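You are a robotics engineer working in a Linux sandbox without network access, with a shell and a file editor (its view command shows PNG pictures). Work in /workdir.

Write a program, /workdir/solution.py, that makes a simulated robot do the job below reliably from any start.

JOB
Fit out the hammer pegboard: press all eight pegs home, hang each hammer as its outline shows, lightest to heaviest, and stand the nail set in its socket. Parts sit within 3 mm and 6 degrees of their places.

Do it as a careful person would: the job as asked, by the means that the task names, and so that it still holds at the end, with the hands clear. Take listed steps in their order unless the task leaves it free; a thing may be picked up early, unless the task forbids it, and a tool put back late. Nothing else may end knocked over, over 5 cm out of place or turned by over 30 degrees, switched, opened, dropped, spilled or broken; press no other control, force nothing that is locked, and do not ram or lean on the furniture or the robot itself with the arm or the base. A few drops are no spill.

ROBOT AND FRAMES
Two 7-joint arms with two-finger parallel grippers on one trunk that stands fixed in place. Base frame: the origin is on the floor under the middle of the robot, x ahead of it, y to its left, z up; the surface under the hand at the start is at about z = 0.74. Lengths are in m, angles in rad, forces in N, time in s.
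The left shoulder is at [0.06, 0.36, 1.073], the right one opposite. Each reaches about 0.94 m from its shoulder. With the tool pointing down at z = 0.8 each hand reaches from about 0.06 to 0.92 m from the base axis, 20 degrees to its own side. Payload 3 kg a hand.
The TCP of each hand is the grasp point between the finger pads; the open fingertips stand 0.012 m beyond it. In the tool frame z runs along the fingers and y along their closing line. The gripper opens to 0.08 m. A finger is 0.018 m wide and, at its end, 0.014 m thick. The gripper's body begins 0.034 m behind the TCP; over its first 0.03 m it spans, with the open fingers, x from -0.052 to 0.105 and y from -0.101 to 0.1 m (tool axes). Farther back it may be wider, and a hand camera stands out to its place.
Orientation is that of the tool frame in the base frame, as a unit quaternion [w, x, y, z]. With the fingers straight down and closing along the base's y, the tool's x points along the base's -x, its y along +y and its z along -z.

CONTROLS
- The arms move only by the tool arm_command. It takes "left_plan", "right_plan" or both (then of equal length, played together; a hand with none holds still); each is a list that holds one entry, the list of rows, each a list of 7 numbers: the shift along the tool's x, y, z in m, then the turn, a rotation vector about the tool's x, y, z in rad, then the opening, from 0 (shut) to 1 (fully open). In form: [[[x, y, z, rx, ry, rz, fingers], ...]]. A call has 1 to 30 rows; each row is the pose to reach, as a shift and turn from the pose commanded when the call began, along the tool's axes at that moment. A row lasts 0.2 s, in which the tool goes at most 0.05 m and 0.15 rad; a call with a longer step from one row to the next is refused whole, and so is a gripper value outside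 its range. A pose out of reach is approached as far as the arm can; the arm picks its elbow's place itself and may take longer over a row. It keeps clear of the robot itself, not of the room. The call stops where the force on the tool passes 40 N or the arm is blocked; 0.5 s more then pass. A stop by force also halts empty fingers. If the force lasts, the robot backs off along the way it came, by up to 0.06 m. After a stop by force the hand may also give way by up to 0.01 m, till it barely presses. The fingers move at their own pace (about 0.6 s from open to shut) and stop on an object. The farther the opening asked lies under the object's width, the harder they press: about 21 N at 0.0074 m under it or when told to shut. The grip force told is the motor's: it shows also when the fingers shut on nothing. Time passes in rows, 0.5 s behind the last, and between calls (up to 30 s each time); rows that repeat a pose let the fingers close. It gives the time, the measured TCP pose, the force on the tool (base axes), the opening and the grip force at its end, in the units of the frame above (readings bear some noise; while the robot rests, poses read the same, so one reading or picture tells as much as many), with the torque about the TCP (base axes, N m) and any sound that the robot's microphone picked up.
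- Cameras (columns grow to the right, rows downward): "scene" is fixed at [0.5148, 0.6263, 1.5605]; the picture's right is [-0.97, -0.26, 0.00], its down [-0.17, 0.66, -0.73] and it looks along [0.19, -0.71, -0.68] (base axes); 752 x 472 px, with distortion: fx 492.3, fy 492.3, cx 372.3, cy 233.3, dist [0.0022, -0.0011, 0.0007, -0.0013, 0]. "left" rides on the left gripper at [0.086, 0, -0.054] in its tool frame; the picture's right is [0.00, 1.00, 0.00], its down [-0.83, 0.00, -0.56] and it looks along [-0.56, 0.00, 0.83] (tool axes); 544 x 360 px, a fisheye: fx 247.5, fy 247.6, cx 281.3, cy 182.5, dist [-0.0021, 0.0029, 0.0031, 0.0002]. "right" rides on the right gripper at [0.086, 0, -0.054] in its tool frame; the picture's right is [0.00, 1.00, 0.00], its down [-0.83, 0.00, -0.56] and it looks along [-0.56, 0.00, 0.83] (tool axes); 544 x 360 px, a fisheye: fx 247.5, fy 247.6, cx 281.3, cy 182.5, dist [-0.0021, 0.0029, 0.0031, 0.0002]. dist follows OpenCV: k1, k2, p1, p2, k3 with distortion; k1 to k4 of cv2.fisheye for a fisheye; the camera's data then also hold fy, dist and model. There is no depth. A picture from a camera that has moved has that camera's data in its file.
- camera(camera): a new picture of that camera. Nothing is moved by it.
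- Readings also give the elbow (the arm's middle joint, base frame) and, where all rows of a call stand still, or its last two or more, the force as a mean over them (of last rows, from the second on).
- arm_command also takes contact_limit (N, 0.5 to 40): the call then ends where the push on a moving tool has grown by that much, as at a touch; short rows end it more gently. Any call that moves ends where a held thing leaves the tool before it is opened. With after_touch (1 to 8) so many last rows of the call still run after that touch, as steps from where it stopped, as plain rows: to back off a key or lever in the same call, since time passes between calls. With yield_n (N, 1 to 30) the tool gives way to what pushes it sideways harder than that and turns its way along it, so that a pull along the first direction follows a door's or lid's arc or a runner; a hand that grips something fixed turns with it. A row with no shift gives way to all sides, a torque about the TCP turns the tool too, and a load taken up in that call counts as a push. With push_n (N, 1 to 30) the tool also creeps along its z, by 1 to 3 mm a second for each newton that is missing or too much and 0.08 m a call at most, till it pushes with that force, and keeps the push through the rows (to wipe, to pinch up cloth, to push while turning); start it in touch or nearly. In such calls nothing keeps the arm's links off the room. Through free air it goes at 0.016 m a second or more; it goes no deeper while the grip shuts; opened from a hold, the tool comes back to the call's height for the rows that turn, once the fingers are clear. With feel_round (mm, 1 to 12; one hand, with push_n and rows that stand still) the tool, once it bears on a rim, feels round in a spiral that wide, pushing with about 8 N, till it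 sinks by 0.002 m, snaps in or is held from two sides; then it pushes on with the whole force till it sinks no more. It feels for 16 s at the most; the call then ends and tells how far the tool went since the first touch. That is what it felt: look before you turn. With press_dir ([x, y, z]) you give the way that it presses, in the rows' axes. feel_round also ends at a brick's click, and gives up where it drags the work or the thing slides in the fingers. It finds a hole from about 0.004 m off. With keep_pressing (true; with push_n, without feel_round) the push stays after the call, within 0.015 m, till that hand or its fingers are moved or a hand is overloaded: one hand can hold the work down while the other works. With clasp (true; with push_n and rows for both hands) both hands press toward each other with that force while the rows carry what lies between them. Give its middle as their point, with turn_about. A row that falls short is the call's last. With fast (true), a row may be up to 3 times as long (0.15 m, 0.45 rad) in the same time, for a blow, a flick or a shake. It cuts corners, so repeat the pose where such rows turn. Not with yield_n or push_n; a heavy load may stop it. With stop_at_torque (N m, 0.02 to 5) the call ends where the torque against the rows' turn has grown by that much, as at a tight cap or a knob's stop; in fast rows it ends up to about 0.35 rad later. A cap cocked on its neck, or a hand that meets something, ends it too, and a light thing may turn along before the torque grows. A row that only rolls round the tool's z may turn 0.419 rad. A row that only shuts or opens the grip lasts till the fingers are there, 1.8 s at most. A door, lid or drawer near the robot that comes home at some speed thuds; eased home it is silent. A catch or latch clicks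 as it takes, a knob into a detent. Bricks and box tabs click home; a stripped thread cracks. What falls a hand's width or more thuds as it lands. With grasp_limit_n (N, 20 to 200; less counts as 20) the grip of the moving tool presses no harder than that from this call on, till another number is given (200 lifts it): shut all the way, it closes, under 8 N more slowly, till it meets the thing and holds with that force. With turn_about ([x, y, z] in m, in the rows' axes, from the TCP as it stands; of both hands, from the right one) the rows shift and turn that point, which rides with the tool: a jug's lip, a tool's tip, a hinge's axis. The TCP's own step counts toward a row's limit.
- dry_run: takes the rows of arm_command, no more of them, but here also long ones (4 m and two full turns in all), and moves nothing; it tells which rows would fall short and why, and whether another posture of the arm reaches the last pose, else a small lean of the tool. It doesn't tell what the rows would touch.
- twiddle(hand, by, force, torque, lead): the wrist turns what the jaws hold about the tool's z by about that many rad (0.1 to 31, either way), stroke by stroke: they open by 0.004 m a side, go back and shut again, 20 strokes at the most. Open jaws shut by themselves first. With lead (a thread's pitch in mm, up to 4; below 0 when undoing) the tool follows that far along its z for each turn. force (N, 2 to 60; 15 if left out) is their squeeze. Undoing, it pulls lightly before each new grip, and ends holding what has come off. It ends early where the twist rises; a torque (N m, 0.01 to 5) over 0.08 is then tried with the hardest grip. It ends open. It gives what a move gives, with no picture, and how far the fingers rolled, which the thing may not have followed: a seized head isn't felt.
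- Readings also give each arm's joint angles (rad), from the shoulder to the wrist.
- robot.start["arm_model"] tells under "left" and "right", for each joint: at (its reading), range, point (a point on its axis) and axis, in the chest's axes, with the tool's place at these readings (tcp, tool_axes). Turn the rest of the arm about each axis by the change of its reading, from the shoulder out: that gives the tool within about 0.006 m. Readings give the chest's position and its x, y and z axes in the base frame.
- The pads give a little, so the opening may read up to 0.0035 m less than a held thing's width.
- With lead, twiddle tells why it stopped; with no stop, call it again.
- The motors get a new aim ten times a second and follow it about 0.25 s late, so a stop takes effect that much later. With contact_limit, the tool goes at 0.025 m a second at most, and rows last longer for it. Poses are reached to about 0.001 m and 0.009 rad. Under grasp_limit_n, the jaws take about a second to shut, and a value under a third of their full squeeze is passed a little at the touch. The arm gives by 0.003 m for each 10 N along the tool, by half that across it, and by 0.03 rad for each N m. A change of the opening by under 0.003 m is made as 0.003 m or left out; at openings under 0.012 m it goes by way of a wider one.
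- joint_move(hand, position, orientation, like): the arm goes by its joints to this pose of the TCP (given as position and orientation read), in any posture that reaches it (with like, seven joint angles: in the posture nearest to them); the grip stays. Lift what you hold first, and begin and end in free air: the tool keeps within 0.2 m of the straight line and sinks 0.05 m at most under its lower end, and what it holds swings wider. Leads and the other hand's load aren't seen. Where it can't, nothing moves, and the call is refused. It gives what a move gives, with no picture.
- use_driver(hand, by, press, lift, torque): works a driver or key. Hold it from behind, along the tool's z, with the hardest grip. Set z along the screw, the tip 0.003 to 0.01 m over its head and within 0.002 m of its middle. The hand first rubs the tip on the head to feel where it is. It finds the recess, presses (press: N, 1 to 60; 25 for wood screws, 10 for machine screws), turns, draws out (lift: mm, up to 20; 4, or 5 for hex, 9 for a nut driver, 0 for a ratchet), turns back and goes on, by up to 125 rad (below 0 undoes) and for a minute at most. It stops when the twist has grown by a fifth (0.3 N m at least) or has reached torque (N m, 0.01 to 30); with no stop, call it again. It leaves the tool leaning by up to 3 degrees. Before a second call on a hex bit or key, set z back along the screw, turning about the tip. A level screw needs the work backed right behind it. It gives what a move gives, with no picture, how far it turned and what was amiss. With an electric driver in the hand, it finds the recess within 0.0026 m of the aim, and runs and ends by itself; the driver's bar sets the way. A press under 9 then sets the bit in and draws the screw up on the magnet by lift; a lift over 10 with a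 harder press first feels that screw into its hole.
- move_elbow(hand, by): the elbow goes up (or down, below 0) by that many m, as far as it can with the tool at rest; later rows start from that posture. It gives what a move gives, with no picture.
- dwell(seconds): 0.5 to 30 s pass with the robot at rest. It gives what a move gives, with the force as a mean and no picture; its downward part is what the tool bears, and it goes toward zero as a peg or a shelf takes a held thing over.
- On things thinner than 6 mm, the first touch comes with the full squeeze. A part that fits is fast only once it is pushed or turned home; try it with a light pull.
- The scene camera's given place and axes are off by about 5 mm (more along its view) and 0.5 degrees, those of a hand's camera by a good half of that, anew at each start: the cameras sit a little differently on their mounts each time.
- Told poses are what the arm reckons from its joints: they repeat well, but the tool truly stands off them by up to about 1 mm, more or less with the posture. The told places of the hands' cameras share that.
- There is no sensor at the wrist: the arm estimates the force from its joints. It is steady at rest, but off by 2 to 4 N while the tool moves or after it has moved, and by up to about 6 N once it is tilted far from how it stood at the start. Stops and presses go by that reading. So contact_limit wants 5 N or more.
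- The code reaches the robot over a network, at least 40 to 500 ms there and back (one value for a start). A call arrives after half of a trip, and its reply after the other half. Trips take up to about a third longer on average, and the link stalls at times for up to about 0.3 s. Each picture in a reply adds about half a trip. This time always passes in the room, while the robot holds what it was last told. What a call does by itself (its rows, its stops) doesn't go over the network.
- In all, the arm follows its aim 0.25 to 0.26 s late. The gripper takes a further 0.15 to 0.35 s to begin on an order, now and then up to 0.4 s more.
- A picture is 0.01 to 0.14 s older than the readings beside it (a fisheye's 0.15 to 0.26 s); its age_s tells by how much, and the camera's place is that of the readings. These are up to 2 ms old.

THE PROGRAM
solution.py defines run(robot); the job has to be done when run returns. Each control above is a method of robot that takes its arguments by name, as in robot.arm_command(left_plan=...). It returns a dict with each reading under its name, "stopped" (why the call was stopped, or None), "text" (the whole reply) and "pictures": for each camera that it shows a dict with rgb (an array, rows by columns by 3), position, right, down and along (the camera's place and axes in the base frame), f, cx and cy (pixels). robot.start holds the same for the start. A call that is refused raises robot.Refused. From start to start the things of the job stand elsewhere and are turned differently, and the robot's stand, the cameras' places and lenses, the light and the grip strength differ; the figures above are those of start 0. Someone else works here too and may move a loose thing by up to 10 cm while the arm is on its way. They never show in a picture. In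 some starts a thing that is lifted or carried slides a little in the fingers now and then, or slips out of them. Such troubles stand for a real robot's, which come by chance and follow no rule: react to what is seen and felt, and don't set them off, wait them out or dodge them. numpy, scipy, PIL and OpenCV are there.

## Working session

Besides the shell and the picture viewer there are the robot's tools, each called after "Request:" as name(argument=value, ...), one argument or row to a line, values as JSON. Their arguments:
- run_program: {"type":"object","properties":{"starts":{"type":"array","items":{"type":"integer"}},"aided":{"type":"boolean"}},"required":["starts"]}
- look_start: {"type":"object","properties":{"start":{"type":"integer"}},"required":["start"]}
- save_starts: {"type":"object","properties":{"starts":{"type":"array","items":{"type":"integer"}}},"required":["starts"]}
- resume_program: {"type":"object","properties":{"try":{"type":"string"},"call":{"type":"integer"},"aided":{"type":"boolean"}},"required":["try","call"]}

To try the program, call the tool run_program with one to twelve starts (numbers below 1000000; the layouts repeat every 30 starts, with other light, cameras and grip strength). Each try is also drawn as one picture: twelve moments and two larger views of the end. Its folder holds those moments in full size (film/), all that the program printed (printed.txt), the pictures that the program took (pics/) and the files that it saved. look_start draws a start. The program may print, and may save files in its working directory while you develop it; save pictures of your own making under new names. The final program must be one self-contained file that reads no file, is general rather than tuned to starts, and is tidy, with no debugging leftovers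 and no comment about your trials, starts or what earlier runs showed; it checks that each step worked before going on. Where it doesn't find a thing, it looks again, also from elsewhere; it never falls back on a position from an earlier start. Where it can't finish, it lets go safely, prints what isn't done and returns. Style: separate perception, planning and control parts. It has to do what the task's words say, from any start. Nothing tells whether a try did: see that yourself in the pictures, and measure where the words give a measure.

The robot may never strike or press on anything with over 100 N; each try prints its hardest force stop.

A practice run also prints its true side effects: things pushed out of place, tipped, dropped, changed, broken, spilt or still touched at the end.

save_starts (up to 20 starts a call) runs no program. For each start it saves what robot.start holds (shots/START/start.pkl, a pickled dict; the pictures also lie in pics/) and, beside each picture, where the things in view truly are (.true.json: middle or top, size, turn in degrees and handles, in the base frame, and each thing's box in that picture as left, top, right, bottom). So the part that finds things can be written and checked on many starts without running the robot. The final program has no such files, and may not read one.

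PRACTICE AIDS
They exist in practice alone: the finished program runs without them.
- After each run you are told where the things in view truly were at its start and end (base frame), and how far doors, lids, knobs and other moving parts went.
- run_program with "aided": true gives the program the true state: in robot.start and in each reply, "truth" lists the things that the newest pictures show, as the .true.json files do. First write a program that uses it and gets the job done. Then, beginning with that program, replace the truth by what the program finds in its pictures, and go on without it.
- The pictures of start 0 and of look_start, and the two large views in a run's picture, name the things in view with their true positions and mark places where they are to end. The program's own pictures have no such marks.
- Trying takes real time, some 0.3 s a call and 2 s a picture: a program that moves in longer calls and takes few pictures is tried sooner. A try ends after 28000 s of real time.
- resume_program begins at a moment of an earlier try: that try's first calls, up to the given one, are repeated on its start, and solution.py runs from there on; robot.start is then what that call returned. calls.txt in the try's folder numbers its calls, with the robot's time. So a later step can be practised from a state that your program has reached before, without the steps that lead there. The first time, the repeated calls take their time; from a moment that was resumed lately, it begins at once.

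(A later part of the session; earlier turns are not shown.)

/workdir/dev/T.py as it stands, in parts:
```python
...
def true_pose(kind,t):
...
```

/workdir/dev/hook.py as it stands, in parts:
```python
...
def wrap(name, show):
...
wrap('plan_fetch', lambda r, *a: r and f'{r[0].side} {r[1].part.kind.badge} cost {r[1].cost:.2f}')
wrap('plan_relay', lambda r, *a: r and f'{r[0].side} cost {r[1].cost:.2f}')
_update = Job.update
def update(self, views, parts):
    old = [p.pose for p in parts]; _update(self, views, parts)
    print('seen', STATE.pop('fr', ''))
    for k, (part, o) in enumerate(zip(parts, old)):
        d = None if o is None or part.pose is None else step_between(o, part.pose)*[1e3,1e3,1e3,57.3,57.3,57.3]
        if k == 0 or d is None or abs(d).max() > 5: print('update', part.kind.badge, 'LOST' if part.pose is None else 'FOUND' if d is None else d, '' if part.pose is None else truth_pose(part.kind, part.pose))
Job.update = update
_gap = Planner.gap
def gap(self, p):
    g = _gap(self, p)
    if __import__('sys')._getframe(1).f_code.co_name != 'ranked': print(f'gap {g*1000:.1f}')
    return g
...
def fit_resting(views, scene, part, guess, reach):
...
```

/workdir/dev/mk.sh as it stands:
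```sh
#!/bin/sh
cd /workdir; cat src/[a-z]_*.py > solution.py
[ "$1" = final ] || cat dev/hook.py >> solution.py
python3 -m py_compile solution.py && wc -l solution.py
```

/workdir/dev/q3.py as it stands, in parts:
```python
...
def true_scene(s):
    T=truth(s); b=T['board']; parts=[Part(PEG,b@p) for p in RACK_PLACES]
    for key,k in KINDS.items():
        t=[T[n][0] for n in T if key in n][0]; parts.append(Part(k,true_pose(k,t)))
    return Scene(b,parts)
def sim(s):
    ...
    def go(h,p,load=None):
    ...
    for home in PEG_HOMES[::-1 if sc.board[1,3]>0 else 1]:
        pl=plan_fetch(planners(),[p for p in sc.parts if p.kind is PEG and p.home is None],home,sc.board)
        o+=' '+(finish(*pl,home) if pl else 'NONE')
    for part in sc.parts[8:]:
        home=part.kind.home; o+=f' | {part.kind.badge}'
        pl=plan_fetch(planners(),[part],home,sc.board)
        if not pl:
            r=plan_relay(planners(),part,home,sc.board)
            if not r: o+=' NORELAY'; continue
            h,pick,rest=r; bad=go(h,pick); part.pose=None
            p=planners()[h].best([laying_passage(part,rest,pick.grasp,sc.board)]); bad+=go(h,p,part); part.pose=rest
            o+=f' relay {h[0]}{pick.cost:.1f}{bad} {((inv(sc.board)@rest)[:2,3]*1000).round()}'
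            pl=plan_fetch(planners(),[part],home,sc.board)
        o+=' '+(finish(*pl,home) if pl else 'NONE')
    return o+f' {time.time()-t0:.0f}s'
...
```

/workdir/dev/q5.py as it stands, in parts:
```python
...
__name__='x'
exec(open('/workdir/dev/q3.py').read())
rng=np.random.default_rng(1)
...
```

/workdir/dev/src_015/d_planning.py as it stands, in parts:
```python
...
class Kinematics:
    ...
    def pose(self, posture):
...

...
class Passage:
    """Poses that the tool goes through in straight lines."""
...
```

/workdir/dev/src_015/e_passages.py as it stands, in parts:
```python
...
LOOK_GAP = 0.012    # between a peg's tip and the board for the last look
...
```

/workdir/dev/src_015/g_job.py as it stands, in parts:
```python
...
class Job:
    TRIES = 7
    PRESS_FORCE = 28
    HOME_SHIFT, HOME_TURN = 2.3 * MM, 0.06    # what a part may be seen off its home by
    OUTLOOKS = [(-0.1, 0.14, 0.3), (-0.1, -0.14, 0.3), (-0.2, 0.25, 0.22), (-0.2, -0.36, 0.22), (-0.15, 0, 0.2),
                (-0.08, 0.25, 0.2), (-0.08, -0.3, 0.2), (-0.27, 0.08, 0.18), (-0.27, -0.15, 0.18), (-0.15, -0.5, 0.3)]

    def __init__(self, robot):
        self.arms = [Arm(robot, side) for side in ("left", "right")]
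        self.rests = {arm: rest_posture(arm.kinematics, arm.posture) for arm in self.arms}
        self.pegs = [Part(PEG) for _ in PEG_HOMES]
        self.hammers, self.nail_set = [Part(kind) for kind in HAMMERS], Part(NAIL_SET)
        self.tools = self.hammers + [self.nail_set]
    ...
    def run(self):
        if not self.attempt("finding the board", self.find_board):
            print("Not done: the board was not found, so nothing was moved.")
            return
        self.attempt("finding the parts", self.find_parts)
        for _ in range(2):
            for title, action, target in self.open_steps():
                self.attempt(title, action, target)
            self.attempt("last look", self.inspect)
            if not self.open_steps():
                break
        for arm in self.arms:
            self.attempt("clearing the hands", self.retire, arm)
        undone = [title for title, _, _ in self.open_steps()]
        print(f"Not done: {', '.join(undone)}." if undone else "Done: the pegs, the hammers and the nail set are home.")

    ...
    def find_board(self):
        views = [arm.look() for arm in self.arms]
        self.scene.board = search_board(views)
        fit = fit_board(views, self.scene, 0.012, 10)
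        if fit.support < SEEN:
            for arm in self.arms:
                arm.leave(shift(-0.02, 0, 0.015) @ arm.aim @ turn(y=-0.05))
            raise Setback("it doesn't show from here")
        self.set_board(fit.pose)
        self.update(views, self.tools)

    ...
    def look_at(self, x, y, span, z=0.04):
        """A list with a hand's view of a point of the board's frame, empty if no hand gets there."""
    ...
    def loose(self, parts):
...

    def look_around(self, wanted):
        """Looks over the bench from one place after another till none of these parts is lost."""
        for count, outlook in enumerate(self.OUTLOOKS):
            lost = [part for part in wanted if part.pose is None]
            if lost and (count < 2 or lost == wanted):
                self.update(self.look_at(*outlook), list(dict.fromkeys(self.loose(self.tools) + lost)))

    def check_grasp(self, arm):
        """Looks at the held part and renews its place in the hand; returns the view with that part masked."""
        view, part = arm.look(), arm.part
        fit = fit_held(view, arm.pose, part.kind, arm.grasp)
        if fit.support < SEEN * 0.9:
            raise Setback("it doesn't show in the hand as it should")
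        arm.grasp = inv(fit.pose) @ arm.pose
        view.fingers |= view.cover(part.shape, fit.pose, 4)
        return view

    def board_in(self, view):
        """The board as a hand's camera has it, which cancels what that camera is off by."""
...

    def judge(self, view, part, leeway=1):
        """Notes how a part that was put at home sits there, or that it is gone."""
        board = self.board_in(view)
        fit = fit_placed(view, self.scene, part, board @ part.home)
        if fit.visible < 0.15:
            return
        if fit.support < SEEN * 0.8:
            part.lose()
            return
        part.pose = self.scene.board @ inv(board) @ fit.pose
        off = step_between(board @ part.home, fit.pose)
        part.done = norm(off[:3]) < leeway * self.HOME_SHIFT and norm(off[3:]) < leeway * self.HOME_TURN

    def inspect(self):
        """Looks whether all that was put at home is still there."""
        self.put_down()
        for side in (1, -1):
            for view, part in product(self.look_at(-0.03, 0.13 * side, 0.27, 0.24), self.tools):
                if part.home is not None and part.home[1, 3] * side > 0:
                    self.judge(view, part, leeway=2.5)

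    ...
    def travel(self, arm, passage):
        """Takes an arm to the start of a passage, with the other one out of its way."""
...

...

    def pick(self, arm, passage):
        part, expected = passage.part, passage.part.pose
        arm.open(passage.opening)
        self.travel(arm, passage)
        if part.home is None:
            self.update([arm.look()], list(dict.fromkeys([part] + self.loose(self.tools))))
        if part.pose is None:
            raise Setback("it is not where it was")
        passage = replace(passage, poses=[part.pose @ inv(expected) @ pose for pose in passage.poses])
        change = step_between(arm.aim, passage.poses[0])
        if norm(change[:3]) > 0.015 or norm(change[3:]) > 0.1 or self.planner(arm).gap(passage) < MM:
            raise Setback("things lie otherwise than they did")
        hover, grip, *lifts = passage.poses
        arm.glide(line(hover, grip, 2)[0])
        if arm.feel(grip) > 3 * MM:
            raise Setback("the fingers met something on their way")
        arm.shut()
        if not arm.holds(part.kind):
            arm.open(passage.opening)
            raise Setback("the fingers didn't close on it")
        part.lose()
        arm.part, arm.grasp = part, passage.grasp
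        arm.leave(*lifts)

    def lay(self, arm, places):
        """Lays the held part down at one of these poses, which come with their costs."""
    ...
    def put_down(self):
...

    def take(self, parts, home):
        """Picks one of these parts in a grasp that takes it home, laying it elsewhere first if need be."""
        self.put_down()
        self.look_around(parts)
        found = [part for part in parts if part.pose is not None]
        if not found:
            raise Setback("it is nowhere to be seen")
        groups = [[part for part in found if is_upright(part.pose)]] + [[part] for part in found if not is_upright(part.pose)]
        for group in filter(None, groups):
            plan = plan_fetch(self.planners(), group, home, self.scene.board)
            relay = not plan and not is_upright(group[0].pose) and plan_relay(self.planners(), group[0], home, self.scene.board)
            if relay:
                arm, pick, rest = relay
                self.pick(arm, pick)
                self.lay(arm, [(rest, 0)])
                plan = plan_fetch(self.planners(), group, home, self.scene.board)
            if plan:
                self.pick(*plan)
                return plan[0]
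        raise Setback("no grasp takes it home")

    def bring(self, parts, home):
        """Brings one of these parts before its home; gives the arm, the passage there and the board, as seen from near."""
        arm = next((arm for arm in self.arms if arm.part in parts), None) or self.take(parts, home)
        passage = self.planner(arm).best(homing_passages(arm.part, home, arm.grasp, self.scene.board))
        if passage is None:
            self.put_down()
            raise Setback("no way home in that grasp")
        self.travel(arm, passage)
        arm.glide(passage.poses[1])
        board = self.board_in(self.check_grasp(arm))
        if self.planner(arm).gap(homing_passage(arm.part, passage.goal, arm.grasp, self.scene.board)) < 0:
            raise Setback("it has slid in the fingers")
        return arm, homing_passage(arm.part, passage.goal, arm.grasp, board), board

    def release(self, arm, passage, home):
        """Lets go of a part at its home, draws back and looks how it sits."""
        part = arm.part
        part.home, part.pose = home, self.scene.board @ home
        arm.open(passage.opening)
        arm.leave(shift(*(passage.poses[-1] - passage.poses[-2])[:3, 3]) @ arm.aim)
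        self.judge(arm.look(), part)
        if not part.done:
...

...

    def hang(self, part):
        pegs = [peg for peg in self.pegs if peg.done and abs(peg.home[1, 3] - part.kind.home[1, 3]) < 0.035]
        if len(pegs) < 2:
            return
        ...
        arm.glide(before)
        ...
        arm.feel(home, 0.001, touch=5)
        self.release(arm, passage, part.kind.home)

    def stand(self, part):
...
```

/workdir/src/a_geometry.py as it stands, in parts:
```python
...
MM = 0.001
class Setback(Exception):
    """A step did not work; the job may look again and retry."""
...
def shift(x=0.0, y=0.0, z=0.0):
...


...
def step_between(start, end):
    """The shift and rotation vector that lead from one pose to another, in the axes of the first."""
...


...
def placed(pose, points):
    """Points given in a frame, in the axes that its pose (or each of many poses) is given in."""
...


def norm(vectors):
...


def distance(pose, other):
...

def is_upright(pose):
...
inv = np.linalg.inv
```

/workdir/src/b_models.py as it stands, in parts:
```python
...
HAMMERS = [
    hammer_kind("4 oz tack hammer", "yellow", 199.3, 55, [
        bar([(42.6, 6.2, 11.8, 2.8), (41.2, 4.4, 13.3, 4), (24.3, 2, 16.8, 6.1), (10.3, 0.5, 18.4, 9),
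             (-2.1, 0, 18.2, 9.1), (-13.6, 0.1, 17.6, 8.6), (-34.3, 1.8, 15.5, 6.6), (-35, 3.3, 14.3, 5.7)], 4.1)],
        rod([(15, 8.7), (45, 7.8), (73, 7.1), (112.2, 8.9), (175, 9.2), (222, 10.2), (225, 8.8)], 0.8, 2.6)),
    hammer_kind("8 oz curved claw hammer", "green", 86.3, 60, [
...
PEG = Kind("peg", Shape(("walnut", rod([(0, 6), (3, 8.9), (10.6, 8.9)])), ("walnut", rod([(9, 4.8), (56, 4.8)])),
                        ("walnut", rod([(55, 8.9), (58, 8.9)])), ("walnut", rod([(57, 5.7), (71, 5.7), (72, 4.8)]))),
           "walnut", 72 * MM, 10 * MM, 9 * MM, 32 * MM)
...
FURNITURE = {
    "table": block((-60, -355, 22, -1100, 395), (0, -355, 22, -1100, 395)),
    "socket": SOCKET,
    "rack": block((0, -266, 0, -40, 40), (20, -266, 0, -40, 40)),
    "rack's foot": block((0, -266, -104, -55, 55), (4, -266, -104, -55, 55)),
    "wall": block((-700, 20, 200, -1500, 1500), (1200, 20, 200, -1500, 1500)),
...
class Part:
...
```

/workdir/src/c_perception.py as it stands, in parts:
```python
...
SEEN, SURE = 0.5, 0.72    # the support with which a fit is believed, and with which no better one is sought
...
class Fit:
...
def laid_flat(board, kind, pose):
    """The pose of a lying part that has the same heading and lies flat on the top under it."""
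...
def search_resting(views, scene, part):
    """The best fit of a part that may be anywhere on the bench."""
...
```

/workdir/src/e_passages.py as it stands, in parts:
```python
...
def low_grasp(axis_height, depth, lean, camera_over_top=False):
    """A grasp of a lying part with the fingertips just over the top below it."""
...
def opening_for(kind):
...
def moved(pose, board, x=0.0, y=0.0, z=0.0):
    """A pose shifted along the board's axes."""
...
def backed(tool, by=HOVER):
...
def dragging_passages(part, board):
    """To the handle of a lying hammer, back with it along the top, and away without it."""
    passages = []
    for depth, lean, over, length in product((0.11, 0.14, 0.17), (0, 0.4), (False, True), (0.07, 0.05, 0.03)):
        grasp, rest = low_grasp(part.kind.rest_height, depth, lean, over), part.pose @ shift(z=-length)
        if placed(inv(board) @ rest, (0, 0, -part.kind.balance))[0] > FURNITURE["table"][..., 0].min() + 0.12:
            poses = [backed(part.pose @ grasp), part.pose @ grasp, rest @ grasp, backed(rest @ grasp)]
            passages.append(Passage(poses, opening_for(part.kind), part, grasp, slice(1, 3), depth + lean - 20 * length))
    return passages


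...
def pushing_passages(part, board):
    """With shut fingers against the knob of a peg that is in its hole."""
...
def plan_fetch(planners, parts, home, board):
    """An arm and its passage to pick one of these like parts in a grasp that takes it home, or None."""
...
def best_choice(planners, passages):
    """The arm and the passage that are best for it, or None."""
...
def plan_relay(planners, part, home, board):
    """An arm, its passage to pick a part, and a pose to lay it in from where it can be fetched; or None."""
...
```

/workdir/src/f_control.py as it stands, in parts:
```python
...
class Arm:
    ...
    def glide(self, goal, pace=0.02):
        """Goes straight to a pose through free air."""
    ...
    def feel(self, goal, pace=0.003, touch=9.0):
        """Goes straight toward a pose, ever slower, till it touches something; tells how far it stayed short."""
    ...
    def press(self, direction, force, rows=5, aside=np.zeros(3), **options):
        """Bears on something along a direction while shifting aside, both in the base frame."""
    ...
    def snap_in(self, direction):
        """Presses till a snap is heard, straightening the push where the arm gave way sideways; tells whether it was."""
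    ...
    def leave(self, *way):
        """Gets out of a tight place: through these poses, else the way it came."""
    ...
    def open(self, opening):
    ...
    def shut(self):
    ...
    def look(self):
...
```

```bash
cd /workdir; python3 - <<'E'
def sub(p, old, new):
    s=open(p).read(); assert s.count(old)==1, (p, old, s.count(old)); open(p,'w').write(s.replace(old,new))
B,C,D,E,F,G=[f'src/{n}.py' for n in 'b_models c_perception d_planning e_passages f_control g_job'.split()]
sub(E, '''    """To the handle of a lying hammer, back with it along the top, and away without it."""
    passages = []
    for depth, lean, over, length in product((0.11, 0.14, 0.17), (0, 0.4), (False, True), (0.07, 0.05, 0.03)):
        grasp, rest = low_grasp(part.kind.rest_height, depth, lean, over), part.pose @ shift(z=-length)
        if placed(inv(board) @ rest, (0, 0, -part.kind.balance))[0] > FURNITURE["table"][..., 0].min() + 0.12:
            poses = [backed(part.pose @ grasp), part.pose @ grasp, rest @ grasp, backed(rest @ grasp)]
            passages.append(Passage(poses, opening_for(part.kind), part, grasp, slice(1, 3), depth + lean - 20 * length))
    return passages
''','''    """To the far end of a lying part, and back with it along the top, well short of the table's edge."""
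    passages, kind = [], part.kind
    for share, lean, over, length in product((0.45, 0.57, 0.7), (0, 0.4), (False, True), (0.07, 0.05, 0.03)):
        grasp = low_grasp(kind.rest_height, share * kind.length, lean, over)
        poses = [part.pose @ shift(z=-share * length) @ grasp for share in (0, 0.3, 1)]
        if placed(inv(board) @ part.pose, (0, 0, -kind.balance - length))[0] > FURNITURE["table"][..., 0].min() + 0.12:
            passages.append(Passage([backed(poses[0])] + poses, opening_for(kind), part, grasp, slice(2, None),
                                    share + lean - 20 * length))
    return passages
''')
sub(E, "poses = [part.pose @ shift(z=-share * length) @ grasp for share in (0, 0.3, 1)]", "poses = [part.pose @ shift(z=-pulled) @ grasp for pulled in (0, 0.3 * length, length)]")

sub(G, '''    PRESS_FORCE = 28
    HOME_SHIFT, HOME_TURN = 2.3 * MM, 0.06    # what a part may be seen off its home by
''','')
sub(G, '''    def update(self, views, parts):
        """Renews the poses of loose parts: near where they were, else anywhere. One that should show and doesn't is lost."""
        for part in parts:
            fit = Fit(None, 0.0, 1.0) if part.pose is None else fit_resting(views, self.scene, part, part.pose, 12)
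            if fit.visible > 0.2:
                part.pose = fit.pose if fit.support >= SEEN else None
        for part in parts:
            if part.pose is None:
                fit = search_resting(views, self.scene, part)
                part.pose = fit.pose if fit.support >= SEEN and fit.visible > 0.3 else None
''','''    def update(self, views, wanted=()):
        """Renews the poses of the loose tools and the wanted parts: near where they were, else anywhere.

        A wanted part that should show and doesn't is lost; another stays an obstacle till it is seen elsewhere.
        """
        doubtful = {}
        for part in dict.fromkeys([*wanted, *self.loose(self.tools)]):
            fit = Fit(None, 0.0, 1.0) if part.pose is None else fit_resting(views, self.scene, part, part.pose, 12)
            if fit.visible > 0.2 and fit.support < SURE:
                doubtful[part] = fit
            elif fit.visible > (0.2 if part in wanted else 0.5):
                part.pose = fit.pose
        for part, near in doubtful.items():
            far = search_resting(views, self.scene, part)
            if far.visible > 0.3 and far.support >= max(SEEN, near.support + 0.15):
                part.pose = far.pose
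            elif part in wanted:
                part.pose = near.pose if near.support >= SEEN else None
''')
s=open(G).read(); assert s.count("self.update(views, self.tools)")==2; open(G,'w').write(s.replace("self.update(views, self.tools)","self.update(views)"))
sub(G, "self.update(self.look_at(*outlook), list(dict.fromkeys(self.loose(self.tools) + lost)))", "self.update(self.look_at(*outlook), lost)")
sub(G, '''    def check_grasp(self, arm):''','''    def look_closely(self, part):
        x, y, _ = placed(inv(self.scene.board) @ part.pose, (0, 0, -part.kind.length / 2))
        self.update(self.look_at(x, y, 0.2), [part])

    def check_grasp(self, arm):''')
sub(G, '''    def judge(self, view, part, leeway=1):
        """Notes how a part that was put at home sits there, or that it is gone."""
        board = self.board_in(view)
        fit''','''    def judge(self, view, part, board, leeway):
        """Notes how a part that was put at home sits there, or that it is gone."""
        fit''')
sub(G, '''        off = step_between(board @ part.home, fit.pose)
        part.done = norm(off[:3]) < leeway * self.HOME_SHIFT and norm(off[3:]) < leeway * self.HOME_TURN
''','''        part.done = misplacement(part.kind, board @ part.home, fit.pose) < leeway
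''')
sub(G, "self.judge(view, part, leeway=2.5)", "self.judge(view, part, self.board_in(view), 2)")
sub(G, '''    def pick(self, arm, passage):
        part''','''    def grip(self, arm, passage):
        """Follows a passage till the fingers hold its part; gives the poses that are left of it."""
        part''')
sub(G, "self.update([arm.look()], list(dict.fromkeys([part] + self.loose(self.tools))))", "self.update([arm.look()], [part])")
sub(G, "hover, grip, *lifts = passage.poses", "hover, grip, *onward = passage.poses")
sub(G, '''        arm.leave(*lifts)
''','''        return onward

    def pick(self, arm, passage):
        arm.leave(*self.grip(arm, passage))

    def drag(self, arm, passage):
        arm.feel(self.grip(arm, passage)[-1], 0.004)
        passage.part.pose = arm.pose @ inv(passage.grasp)
        arm.open(passage.opening)
        arm.leave(backed(arm.aim))
''')
s=open(G).read()
a,b=s.index("    def take(self"),s.index("    def bring(self")
s=s[:a]+'''    def rearrange(self, part, home):
        """Lays a part where it can be fetched from, or at least drags it to where it can be picked."""
        planners, board = self.planners(), self.scene.board
        relay = plan_relay(planners, part, home, board)
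        if relay:
            arm, pick, rest = relay
            self.pick(arm, pick)
            self.lay(arm, [(rest, 0)])
            return
        drag = best_choice(planners, dragging_passages(part, board))
        if drag is None:
            self.look_closely(part)
            raise Setback("no grasp takes it home")
        self.drag(*drag)

    def take(self, parts, home):
        """Picks one of these like parts in a grasp that takes it home, and tells with which arm."""
        self.put_down()
        for _ in range(3):
            self.look_around(parts)
            found = [part for part in parts if part.pose is not None]
            if not found:
                raise Setback("it is nowhere to be seen")
            lying = [part for part in found if not is_upright(part.pose)]
            for group in [[part for part in found if part not in lying]] + [[part] for part in lying]:
                plan = group and plan_fetch(self.planners(), group, home, self.scene.board)
                if plan:
                    self.pick(*plan)
                    return plan[0]
            if lying:
                self.rearrange(lying[0], home)
        raise Setback("no grasp takes it home")

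'''+s[b:]
a,b=s.index("    def release(self"),s.index("    def hang(self")
s=s[:a]+'''    def release(self, arm, passage, home, board=None):
        """Lets go of a part at its home, draws back and looks how it sits; a part put there often is judged less strictly."""
        part = arm.part
        part.home, part.pose, part.placings = home, self.scene.board @ home, part.placings + 1
        arm.open(passage.opening)
        arm.leave(shift(*(passage.poses[-1] - passage.poses[-2])[:3, 3]) @ arm.aim)
        view = arm.look()
        self.judge(view, part, self.board_in(view) if board is None else board, 0.7 + 0.1 * part.placings)
        if not part.done:
            raise Setback("it isn't at its place" if part.home is None else "it doesn't sit right")

    # ---- The steps

    def press_peg(self, home):
        begun = [peg for peg in self.pegs if peg.home is home]
        if begun:
            self.push_home(begun[0])
            return
        arm, passage, board = self.bring([peg for peg in self.pegs if peg.home is None], home)
        peg, inward = arm.part, board[:3, 0]

        def depth():
            return placed(inv(board) @ arm.pose @ inv(arm.grasp), (0, 0, -PEG.length))[0]

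        arm.glide(moved(passage.poses[1], board, x=LOOK_GAP - 4 * MM))
        arm.feel(passage.poses[2], 0.002)
        if depth() < 4 * MM:
            arm.press(inward, 12, feel_round=4)
        if depth() < 4 * MM:
            raise Setback("it didn't find its hole")
        snapped = arm.snap_in(inward)
        if not snapped:
            self.check_grasp(arm)
            if depth() < 7 * MM:
                raise Setback("it didn't go into its hole")
        self.release(arm, passage, home)
        if not snapped:
            peg.done = False
            raise Setback("it didn't snap in")

    def push_home(self, peg):
        push = best_choice(self.planners(), pushing_passages(peg, self.scene.board))
        if push is None:
            raise Setback("no way to push it")
        arm, passage = push
        arm.shut()
        self.travel(arm, passage)
        arm.glide(passage.poses[1])
        arm.feel(passage.poses[2], 0.0015)
        peg.placings += 1
        snapped = arm.snap_in(self.scene.board[:3, 0])
        arm.leave()
        arm.open(opening_for(PEG) * 2)
        view = arm.look()
        self.judge(view, peg, self.board_in(view), 1.5 if snapped else 0.3 + 0.15 * peg.placings)
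        if not peg.done:
            raise Setback("it still isn't home")

'''+s[b:]
s=s.replace("        self.release(arm, passage, part.kind.home)\n","        self.release(arm, passage, part.kind.home, board)\n")
open(G,'w').write(s)
open(C,'a').write('''

def misplacement(kind, home, pose):
    """How far a part is off its home, where 1 is what the job allows. A hammer has some play along its pegs."""
    spots = np.outer([0, -kind.length / 2], [0, 0, 1])
    shifts = (placed(inv(home) @ pose, spots) - spots) * [0.5 if kind in HAMMERS else 1, 1, 1]
    turns = step_between(home, pose)[3:] * [1, 1, 0.7 * (kind in HAMMERS)]
    return max(norm(shifts).max() / (3 * MM), norm(turns) / np.radians(6))
''')
# hook
sub('dev/hook.py', '''def update(self, views, parts):
    old = [p.pose for p in parts]; _update(self, views, parts)''','''def update(self, views, wanted=()):
    parts = list(dict.fromkeys([*wanted, *self.loose(self.tools)])); old = [p.pose for p in parts]; _update(self, views, wanted)''')
sub('dev/hook.py', '''wrap('plan_relay',''','''wrap('misplacement', lambda r, *a: f'{r:.2f}')
wrap('best_choice', lambda r, *a: r and f'{r[0].side} cost {r[1].cost:.2f}')
wrap('plan_relay',''')
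sub('dev/q3.py', '''            if not r: o+=' NORELAY'; continue
            h,pick,rest=r;''','''            for _ in range(2):
                if r or pl: break
                d=best_choice(planners(),dragging_passages(part,sc.board))
                if not d: break
                bad=go(*d); new=d[1].poses[-1]@inv(d[1].grasp); o+=f' DRAG {d[0][0]}{distance(new,part.pose)*1000:.0f}{bad}'; part.pose=new
                pl=plan_fetch(planners(),[part],home,sc.board); r=not pl and plan_relay(planners(),part,home,sc.board)
            if not r and not pl: o+=' NORELAY'; continue
        if not pl:
            h,pick,rest=r;''')
E
dev/mk.sh; (time OMP_NUM_THREADS=1 timeout 570 python3 dev/q3.py 0 2 4 19 26 28) 2>&1 | sed -E 's/^([0-9]+):( [lr][0-9.]+\/[0-9.]+){8}/\1:/'
```

```text
1757 solution.py
0: | yellow relay r0.7 [-140.    0.] l0.7/0.7 g4.2 | green DRAG r70 r0.8/1.0 g3.3 | black relay l0.7 [-140.    0.] r0.7/1.1 g2.9 | white NORELAY | red r1.0/1.2 g6.0 28s
2: | yellow l1.6/0.8 g4.2 | green DRAG r70 r0.8/1.0 g3.3 | black l0.9/1.1 g2.9 | white r1.6/1.0 g3.4 | red r1.0/0.9 g6.0 23s
4: | yellow l1.1/0.8 g4.2 | green relay r1.4 [-140.    0.] l0.7/1.0 g3.3 | black l1.0/1.1 g2.9 | white NORELAY | red r0.9/0.8 g6.0 21s
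19: | yellow relay r0.7 [-140.    0.] l0.7/0.8 g4.2 | green DRAG r70 r0.8/1.0 g3.3 | black l0.9/1.1 g2.9 | white r1.6/1.0 g3.4 | red r1.0/0.9 g6.0 22s
26: | yellow relay r0.7 [-140.    0.] l0.7/0.7 g4.2 | green r0.8/1.1 g3.0 | black relay l0.7 [-140.    0.] r0.7/1.1 g2.9 | white NORELAY | red r1.0/1.2 g6.0 25s
28: | yellow l1.4/0.8 g4.2 | green DRAG r70 r0.8/1.0 g3.3 | black l0.9/1.1 g2.9 | white relay l1.3 [-140.    0.] r0.8/1.0 g3.4 | red r1.0/0.9 g6.0 24s

real	1m16.122s
user	2m18.726s
sys	0m4.657s
```

```bash
cd /workdir; python3 - <<'E'
def sub(p, old, new):
    s=open(p).read(); assert s.count(old)==1, (p, old, s.count(old)); open(p,'w').write(s.replace(old,new))
E='src/e_passages.py'
sub(E,'''        poses = [part.pose @ shift(z=-pulled) @ grasp for pulled in (0, 0.3 * length, length)]
''','''        poses = [shift(*-pulled * part.pose[:2, 2]) @ part.pose @ grasp for pulled in (0, 0.3 * length, length)]
''')
sub('dev/q3.py','parts.append(Part(k,true_pose(k,t)))','parts.append(Part(k,laid_flat(b,k,true_pose(k,t))))')
E
(time OMP_NUM_THREADS=1 timeout 570 python3 dev/q3.py $(seq 0 29)) 2>&1 | sed -E 's/^([0-9]+):( [lr][0-9.]+\/[0-9.]+){8}/\1:/; s/\[-140.    0.\] //g; s/ g[0-9.]+ \|/ |/g'
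```

```text
0: | yellow l2.2/0.8 | green DRAG r70 r0.8/1.0 | black relay l0.5 r0.7/1.1 | white DRAG l70 r0.8/1.0 | red r1.0/1.2 g6.0 27s
1: | yellow l1.4/0.8 | green relay r1.5 r0.5/0.9 | black relay l0.4 r0.7/1.1 | white r0.8/1.0 | red r1.0/1.2 g6.0 24s
2: | yellow l1.4/0.8 | green DRAG r70 r0.7/1.0 | black l0.7/1.1 | white r1.3/1.0 | red r1.0/0.9 g6.0 21s
3: | yellow l0.8/0.8 | green relay r1.5 r0.5/0.9 | black l0.7/1.1 | white r0.8/1.0 | red r1.0/0.9 g6.0 20s
4: | yellow l0.9/0.8 | green relay r1.4 l0.7/1.0 | black l0.9/1.1 | white DRAG l70 relay l0.5 r0.8/0.9 | red r1.0/0.8 g6.0 24s
5: | yellow relay r0.6 l0.7/0.8 | green relay r2.1 l0.7/0.9 | black l0.8/1.1 | white r1.8/1.0 | red r1.0/0.9 g6.0 23s
6: | yellow l1.6/0.8 | green r0.8/1.0 | black l0.7/1.1 | white r1.7/1.0 | red r1.0/0.9 g6.0 17s
7: | yellow l1.0/0.8 | green r1.0/1.2 | black l0.7/1.1 | white r0.9/1.0 | red r1.0/0.9 g6.0 17s
8: | yellow l1.1/0.8 | green r0.9/1.0 | black l0.8/1.1 | white r0.8/1.0 | red r1.0/0.9 g6.0 18s
9: | yellow relay r0.6 l0.7/0.8 | green r0.8/1.0 | black l0.7/1.1 | white r1.2/1.0 | red r1.0/0.9 g6.0 21s
10: | yellow relay r0.6 l0.7/0.8 | green relay r1.3 l0.7/0.9 | black l0.8/1.1 | white r0.9/1.0 | red r1.0/0.9 g6.0 24s
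11: | yellow r0.7/0.8 | green r0.8/1.1 | black relay l0.5 r0.8/1.1 | white relay l1.6 r0.8/1.1 | red r1.0/1.4 g6.0 24s
12: | yellow relay r0.6 l0.7/0.7 | green r0.9/0.9 | black relay l0.4 r0.7/1.1 | white r0.8/1.0 | red r1.0/1.2 g6.0 21s
13: | yellow l0.9/0.8 | green r0.8/1.2 | black l0.8/1.1 | white r0.9/1.0 | red r1.0/0.9 g6.0 17s
14: | yellow relay r0.7 l0.7/0.8 | green r0.8/1.2 | black l0.7/1.1 | white r0.9/1.0 | red r1.0/0.9 g6.0 21s
15: | yellow relay r0.6 l0.8/0.8 | green r0.9/1.0 | black relay l0.5 r0.8/1.1 | white r0.9/1.1 | red r1.0/1.4 g6.0 20s
16: | yellow l1.2/0.9 | green relay r1.4 l0.8/1.0 | black l0.9/1.1 | white relay l0.5 r0.8/0.9 | red r1.0/0.7 g6.0 21s
17: | yellow relay r0.5 l0.7/0.8 | green relay r0.6 l0.7/1.0 | black relay l0.5 r0.7/1.1 | white relay l0.5 r0.8/1.0 | red r1.0/0.9 g6.0 29s
18: | yellow l0.9/0.9 | green relay r1.9 l0.8/1.0 | black l0.9/1.2 | white relay l0.4 r0.8/0.9 | red r1.0/0.7 g6.0 22s
19: | yellow relay r0.6 l0.7/0.8 | green DRAG r70 r0.7/1.0 | black l0.7/1.1 | white r1.2/1.0 | red r1.0/0.9 g6.0 23s
20: | yellow relay r0.5 l0.7/0.8 | green relay r0.7 l0.7/1.0 | black relay l0.5 r0.7/1.1 | white r1.4/1.1 | red r1.0/0.9 g6.0 23s
21: | yellow l1.0/0.8 | green r0.8/1.0 | black l0.8/1.1 | white relay l0.5 r0.8/1.0 | red r1.0/0.9 g6.0 20s
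22: | yellow relay r0.6 l0.7/0.8 | green r0.8/1.0 | black l0.8/1.1 | white relay l1.0 r0.8/1.0 | red r1.0/0.9 g6.0 23s
23: | yellow l0.8/0.8 | green relay r0.5 l0.8/1.0 | black l0.9/1.1 | white l0.8/1.1 | red r1.0/0.7 g6.0 20s
24: | yellow relay r0.5 l0.7/0.8 | green relay r0.5 l0.7/1.0 | black relay l0.6 r0.7/1.1 | white r1.0/1.0 | red r1.0/0.9 g6.0 29s
25: | yellow relay r0.6 l0.7/0.7 | green r1.0/1.0 | black relay l0.5 r0.7/1.1 | white r0.9/1.0 | red r1.0/1.2 g6.0 28s
26: | yellow relay r0.6 l0.7/0.7 | green r0.8/1.1 | black relay l0.5 r0.7/1.1 | white DRAG l70 r0.8/1.0 | red r1.0/1.2 g6.0 31s
27: | yellow l0.9/0.8 | green r0.8/1.0 | black l0.8/1.1 | white r0.9/1.0 | red r1.0/0.9 g6.0 20s
28: | yellow l1.3/0.8 | green DRAG r70 r0.7/1.0 | black l0.8/1.1 | white relay l1.3 r0.8/1.0 | red r1.0/0.9 g6.0 26s
29: | yellow relay r0.6 l0.7/0.8 | green r0.7/1.0 | black l0.8/1.1 | white r1.2/1.0 | red r1.0/0.9 g6.0 23s

real	5m41.997s
user	10m48.919s
sys	0m22.921s
```

```bash
cd /workdir; dev/mk.sh
```

```text
1757 solution.py
```

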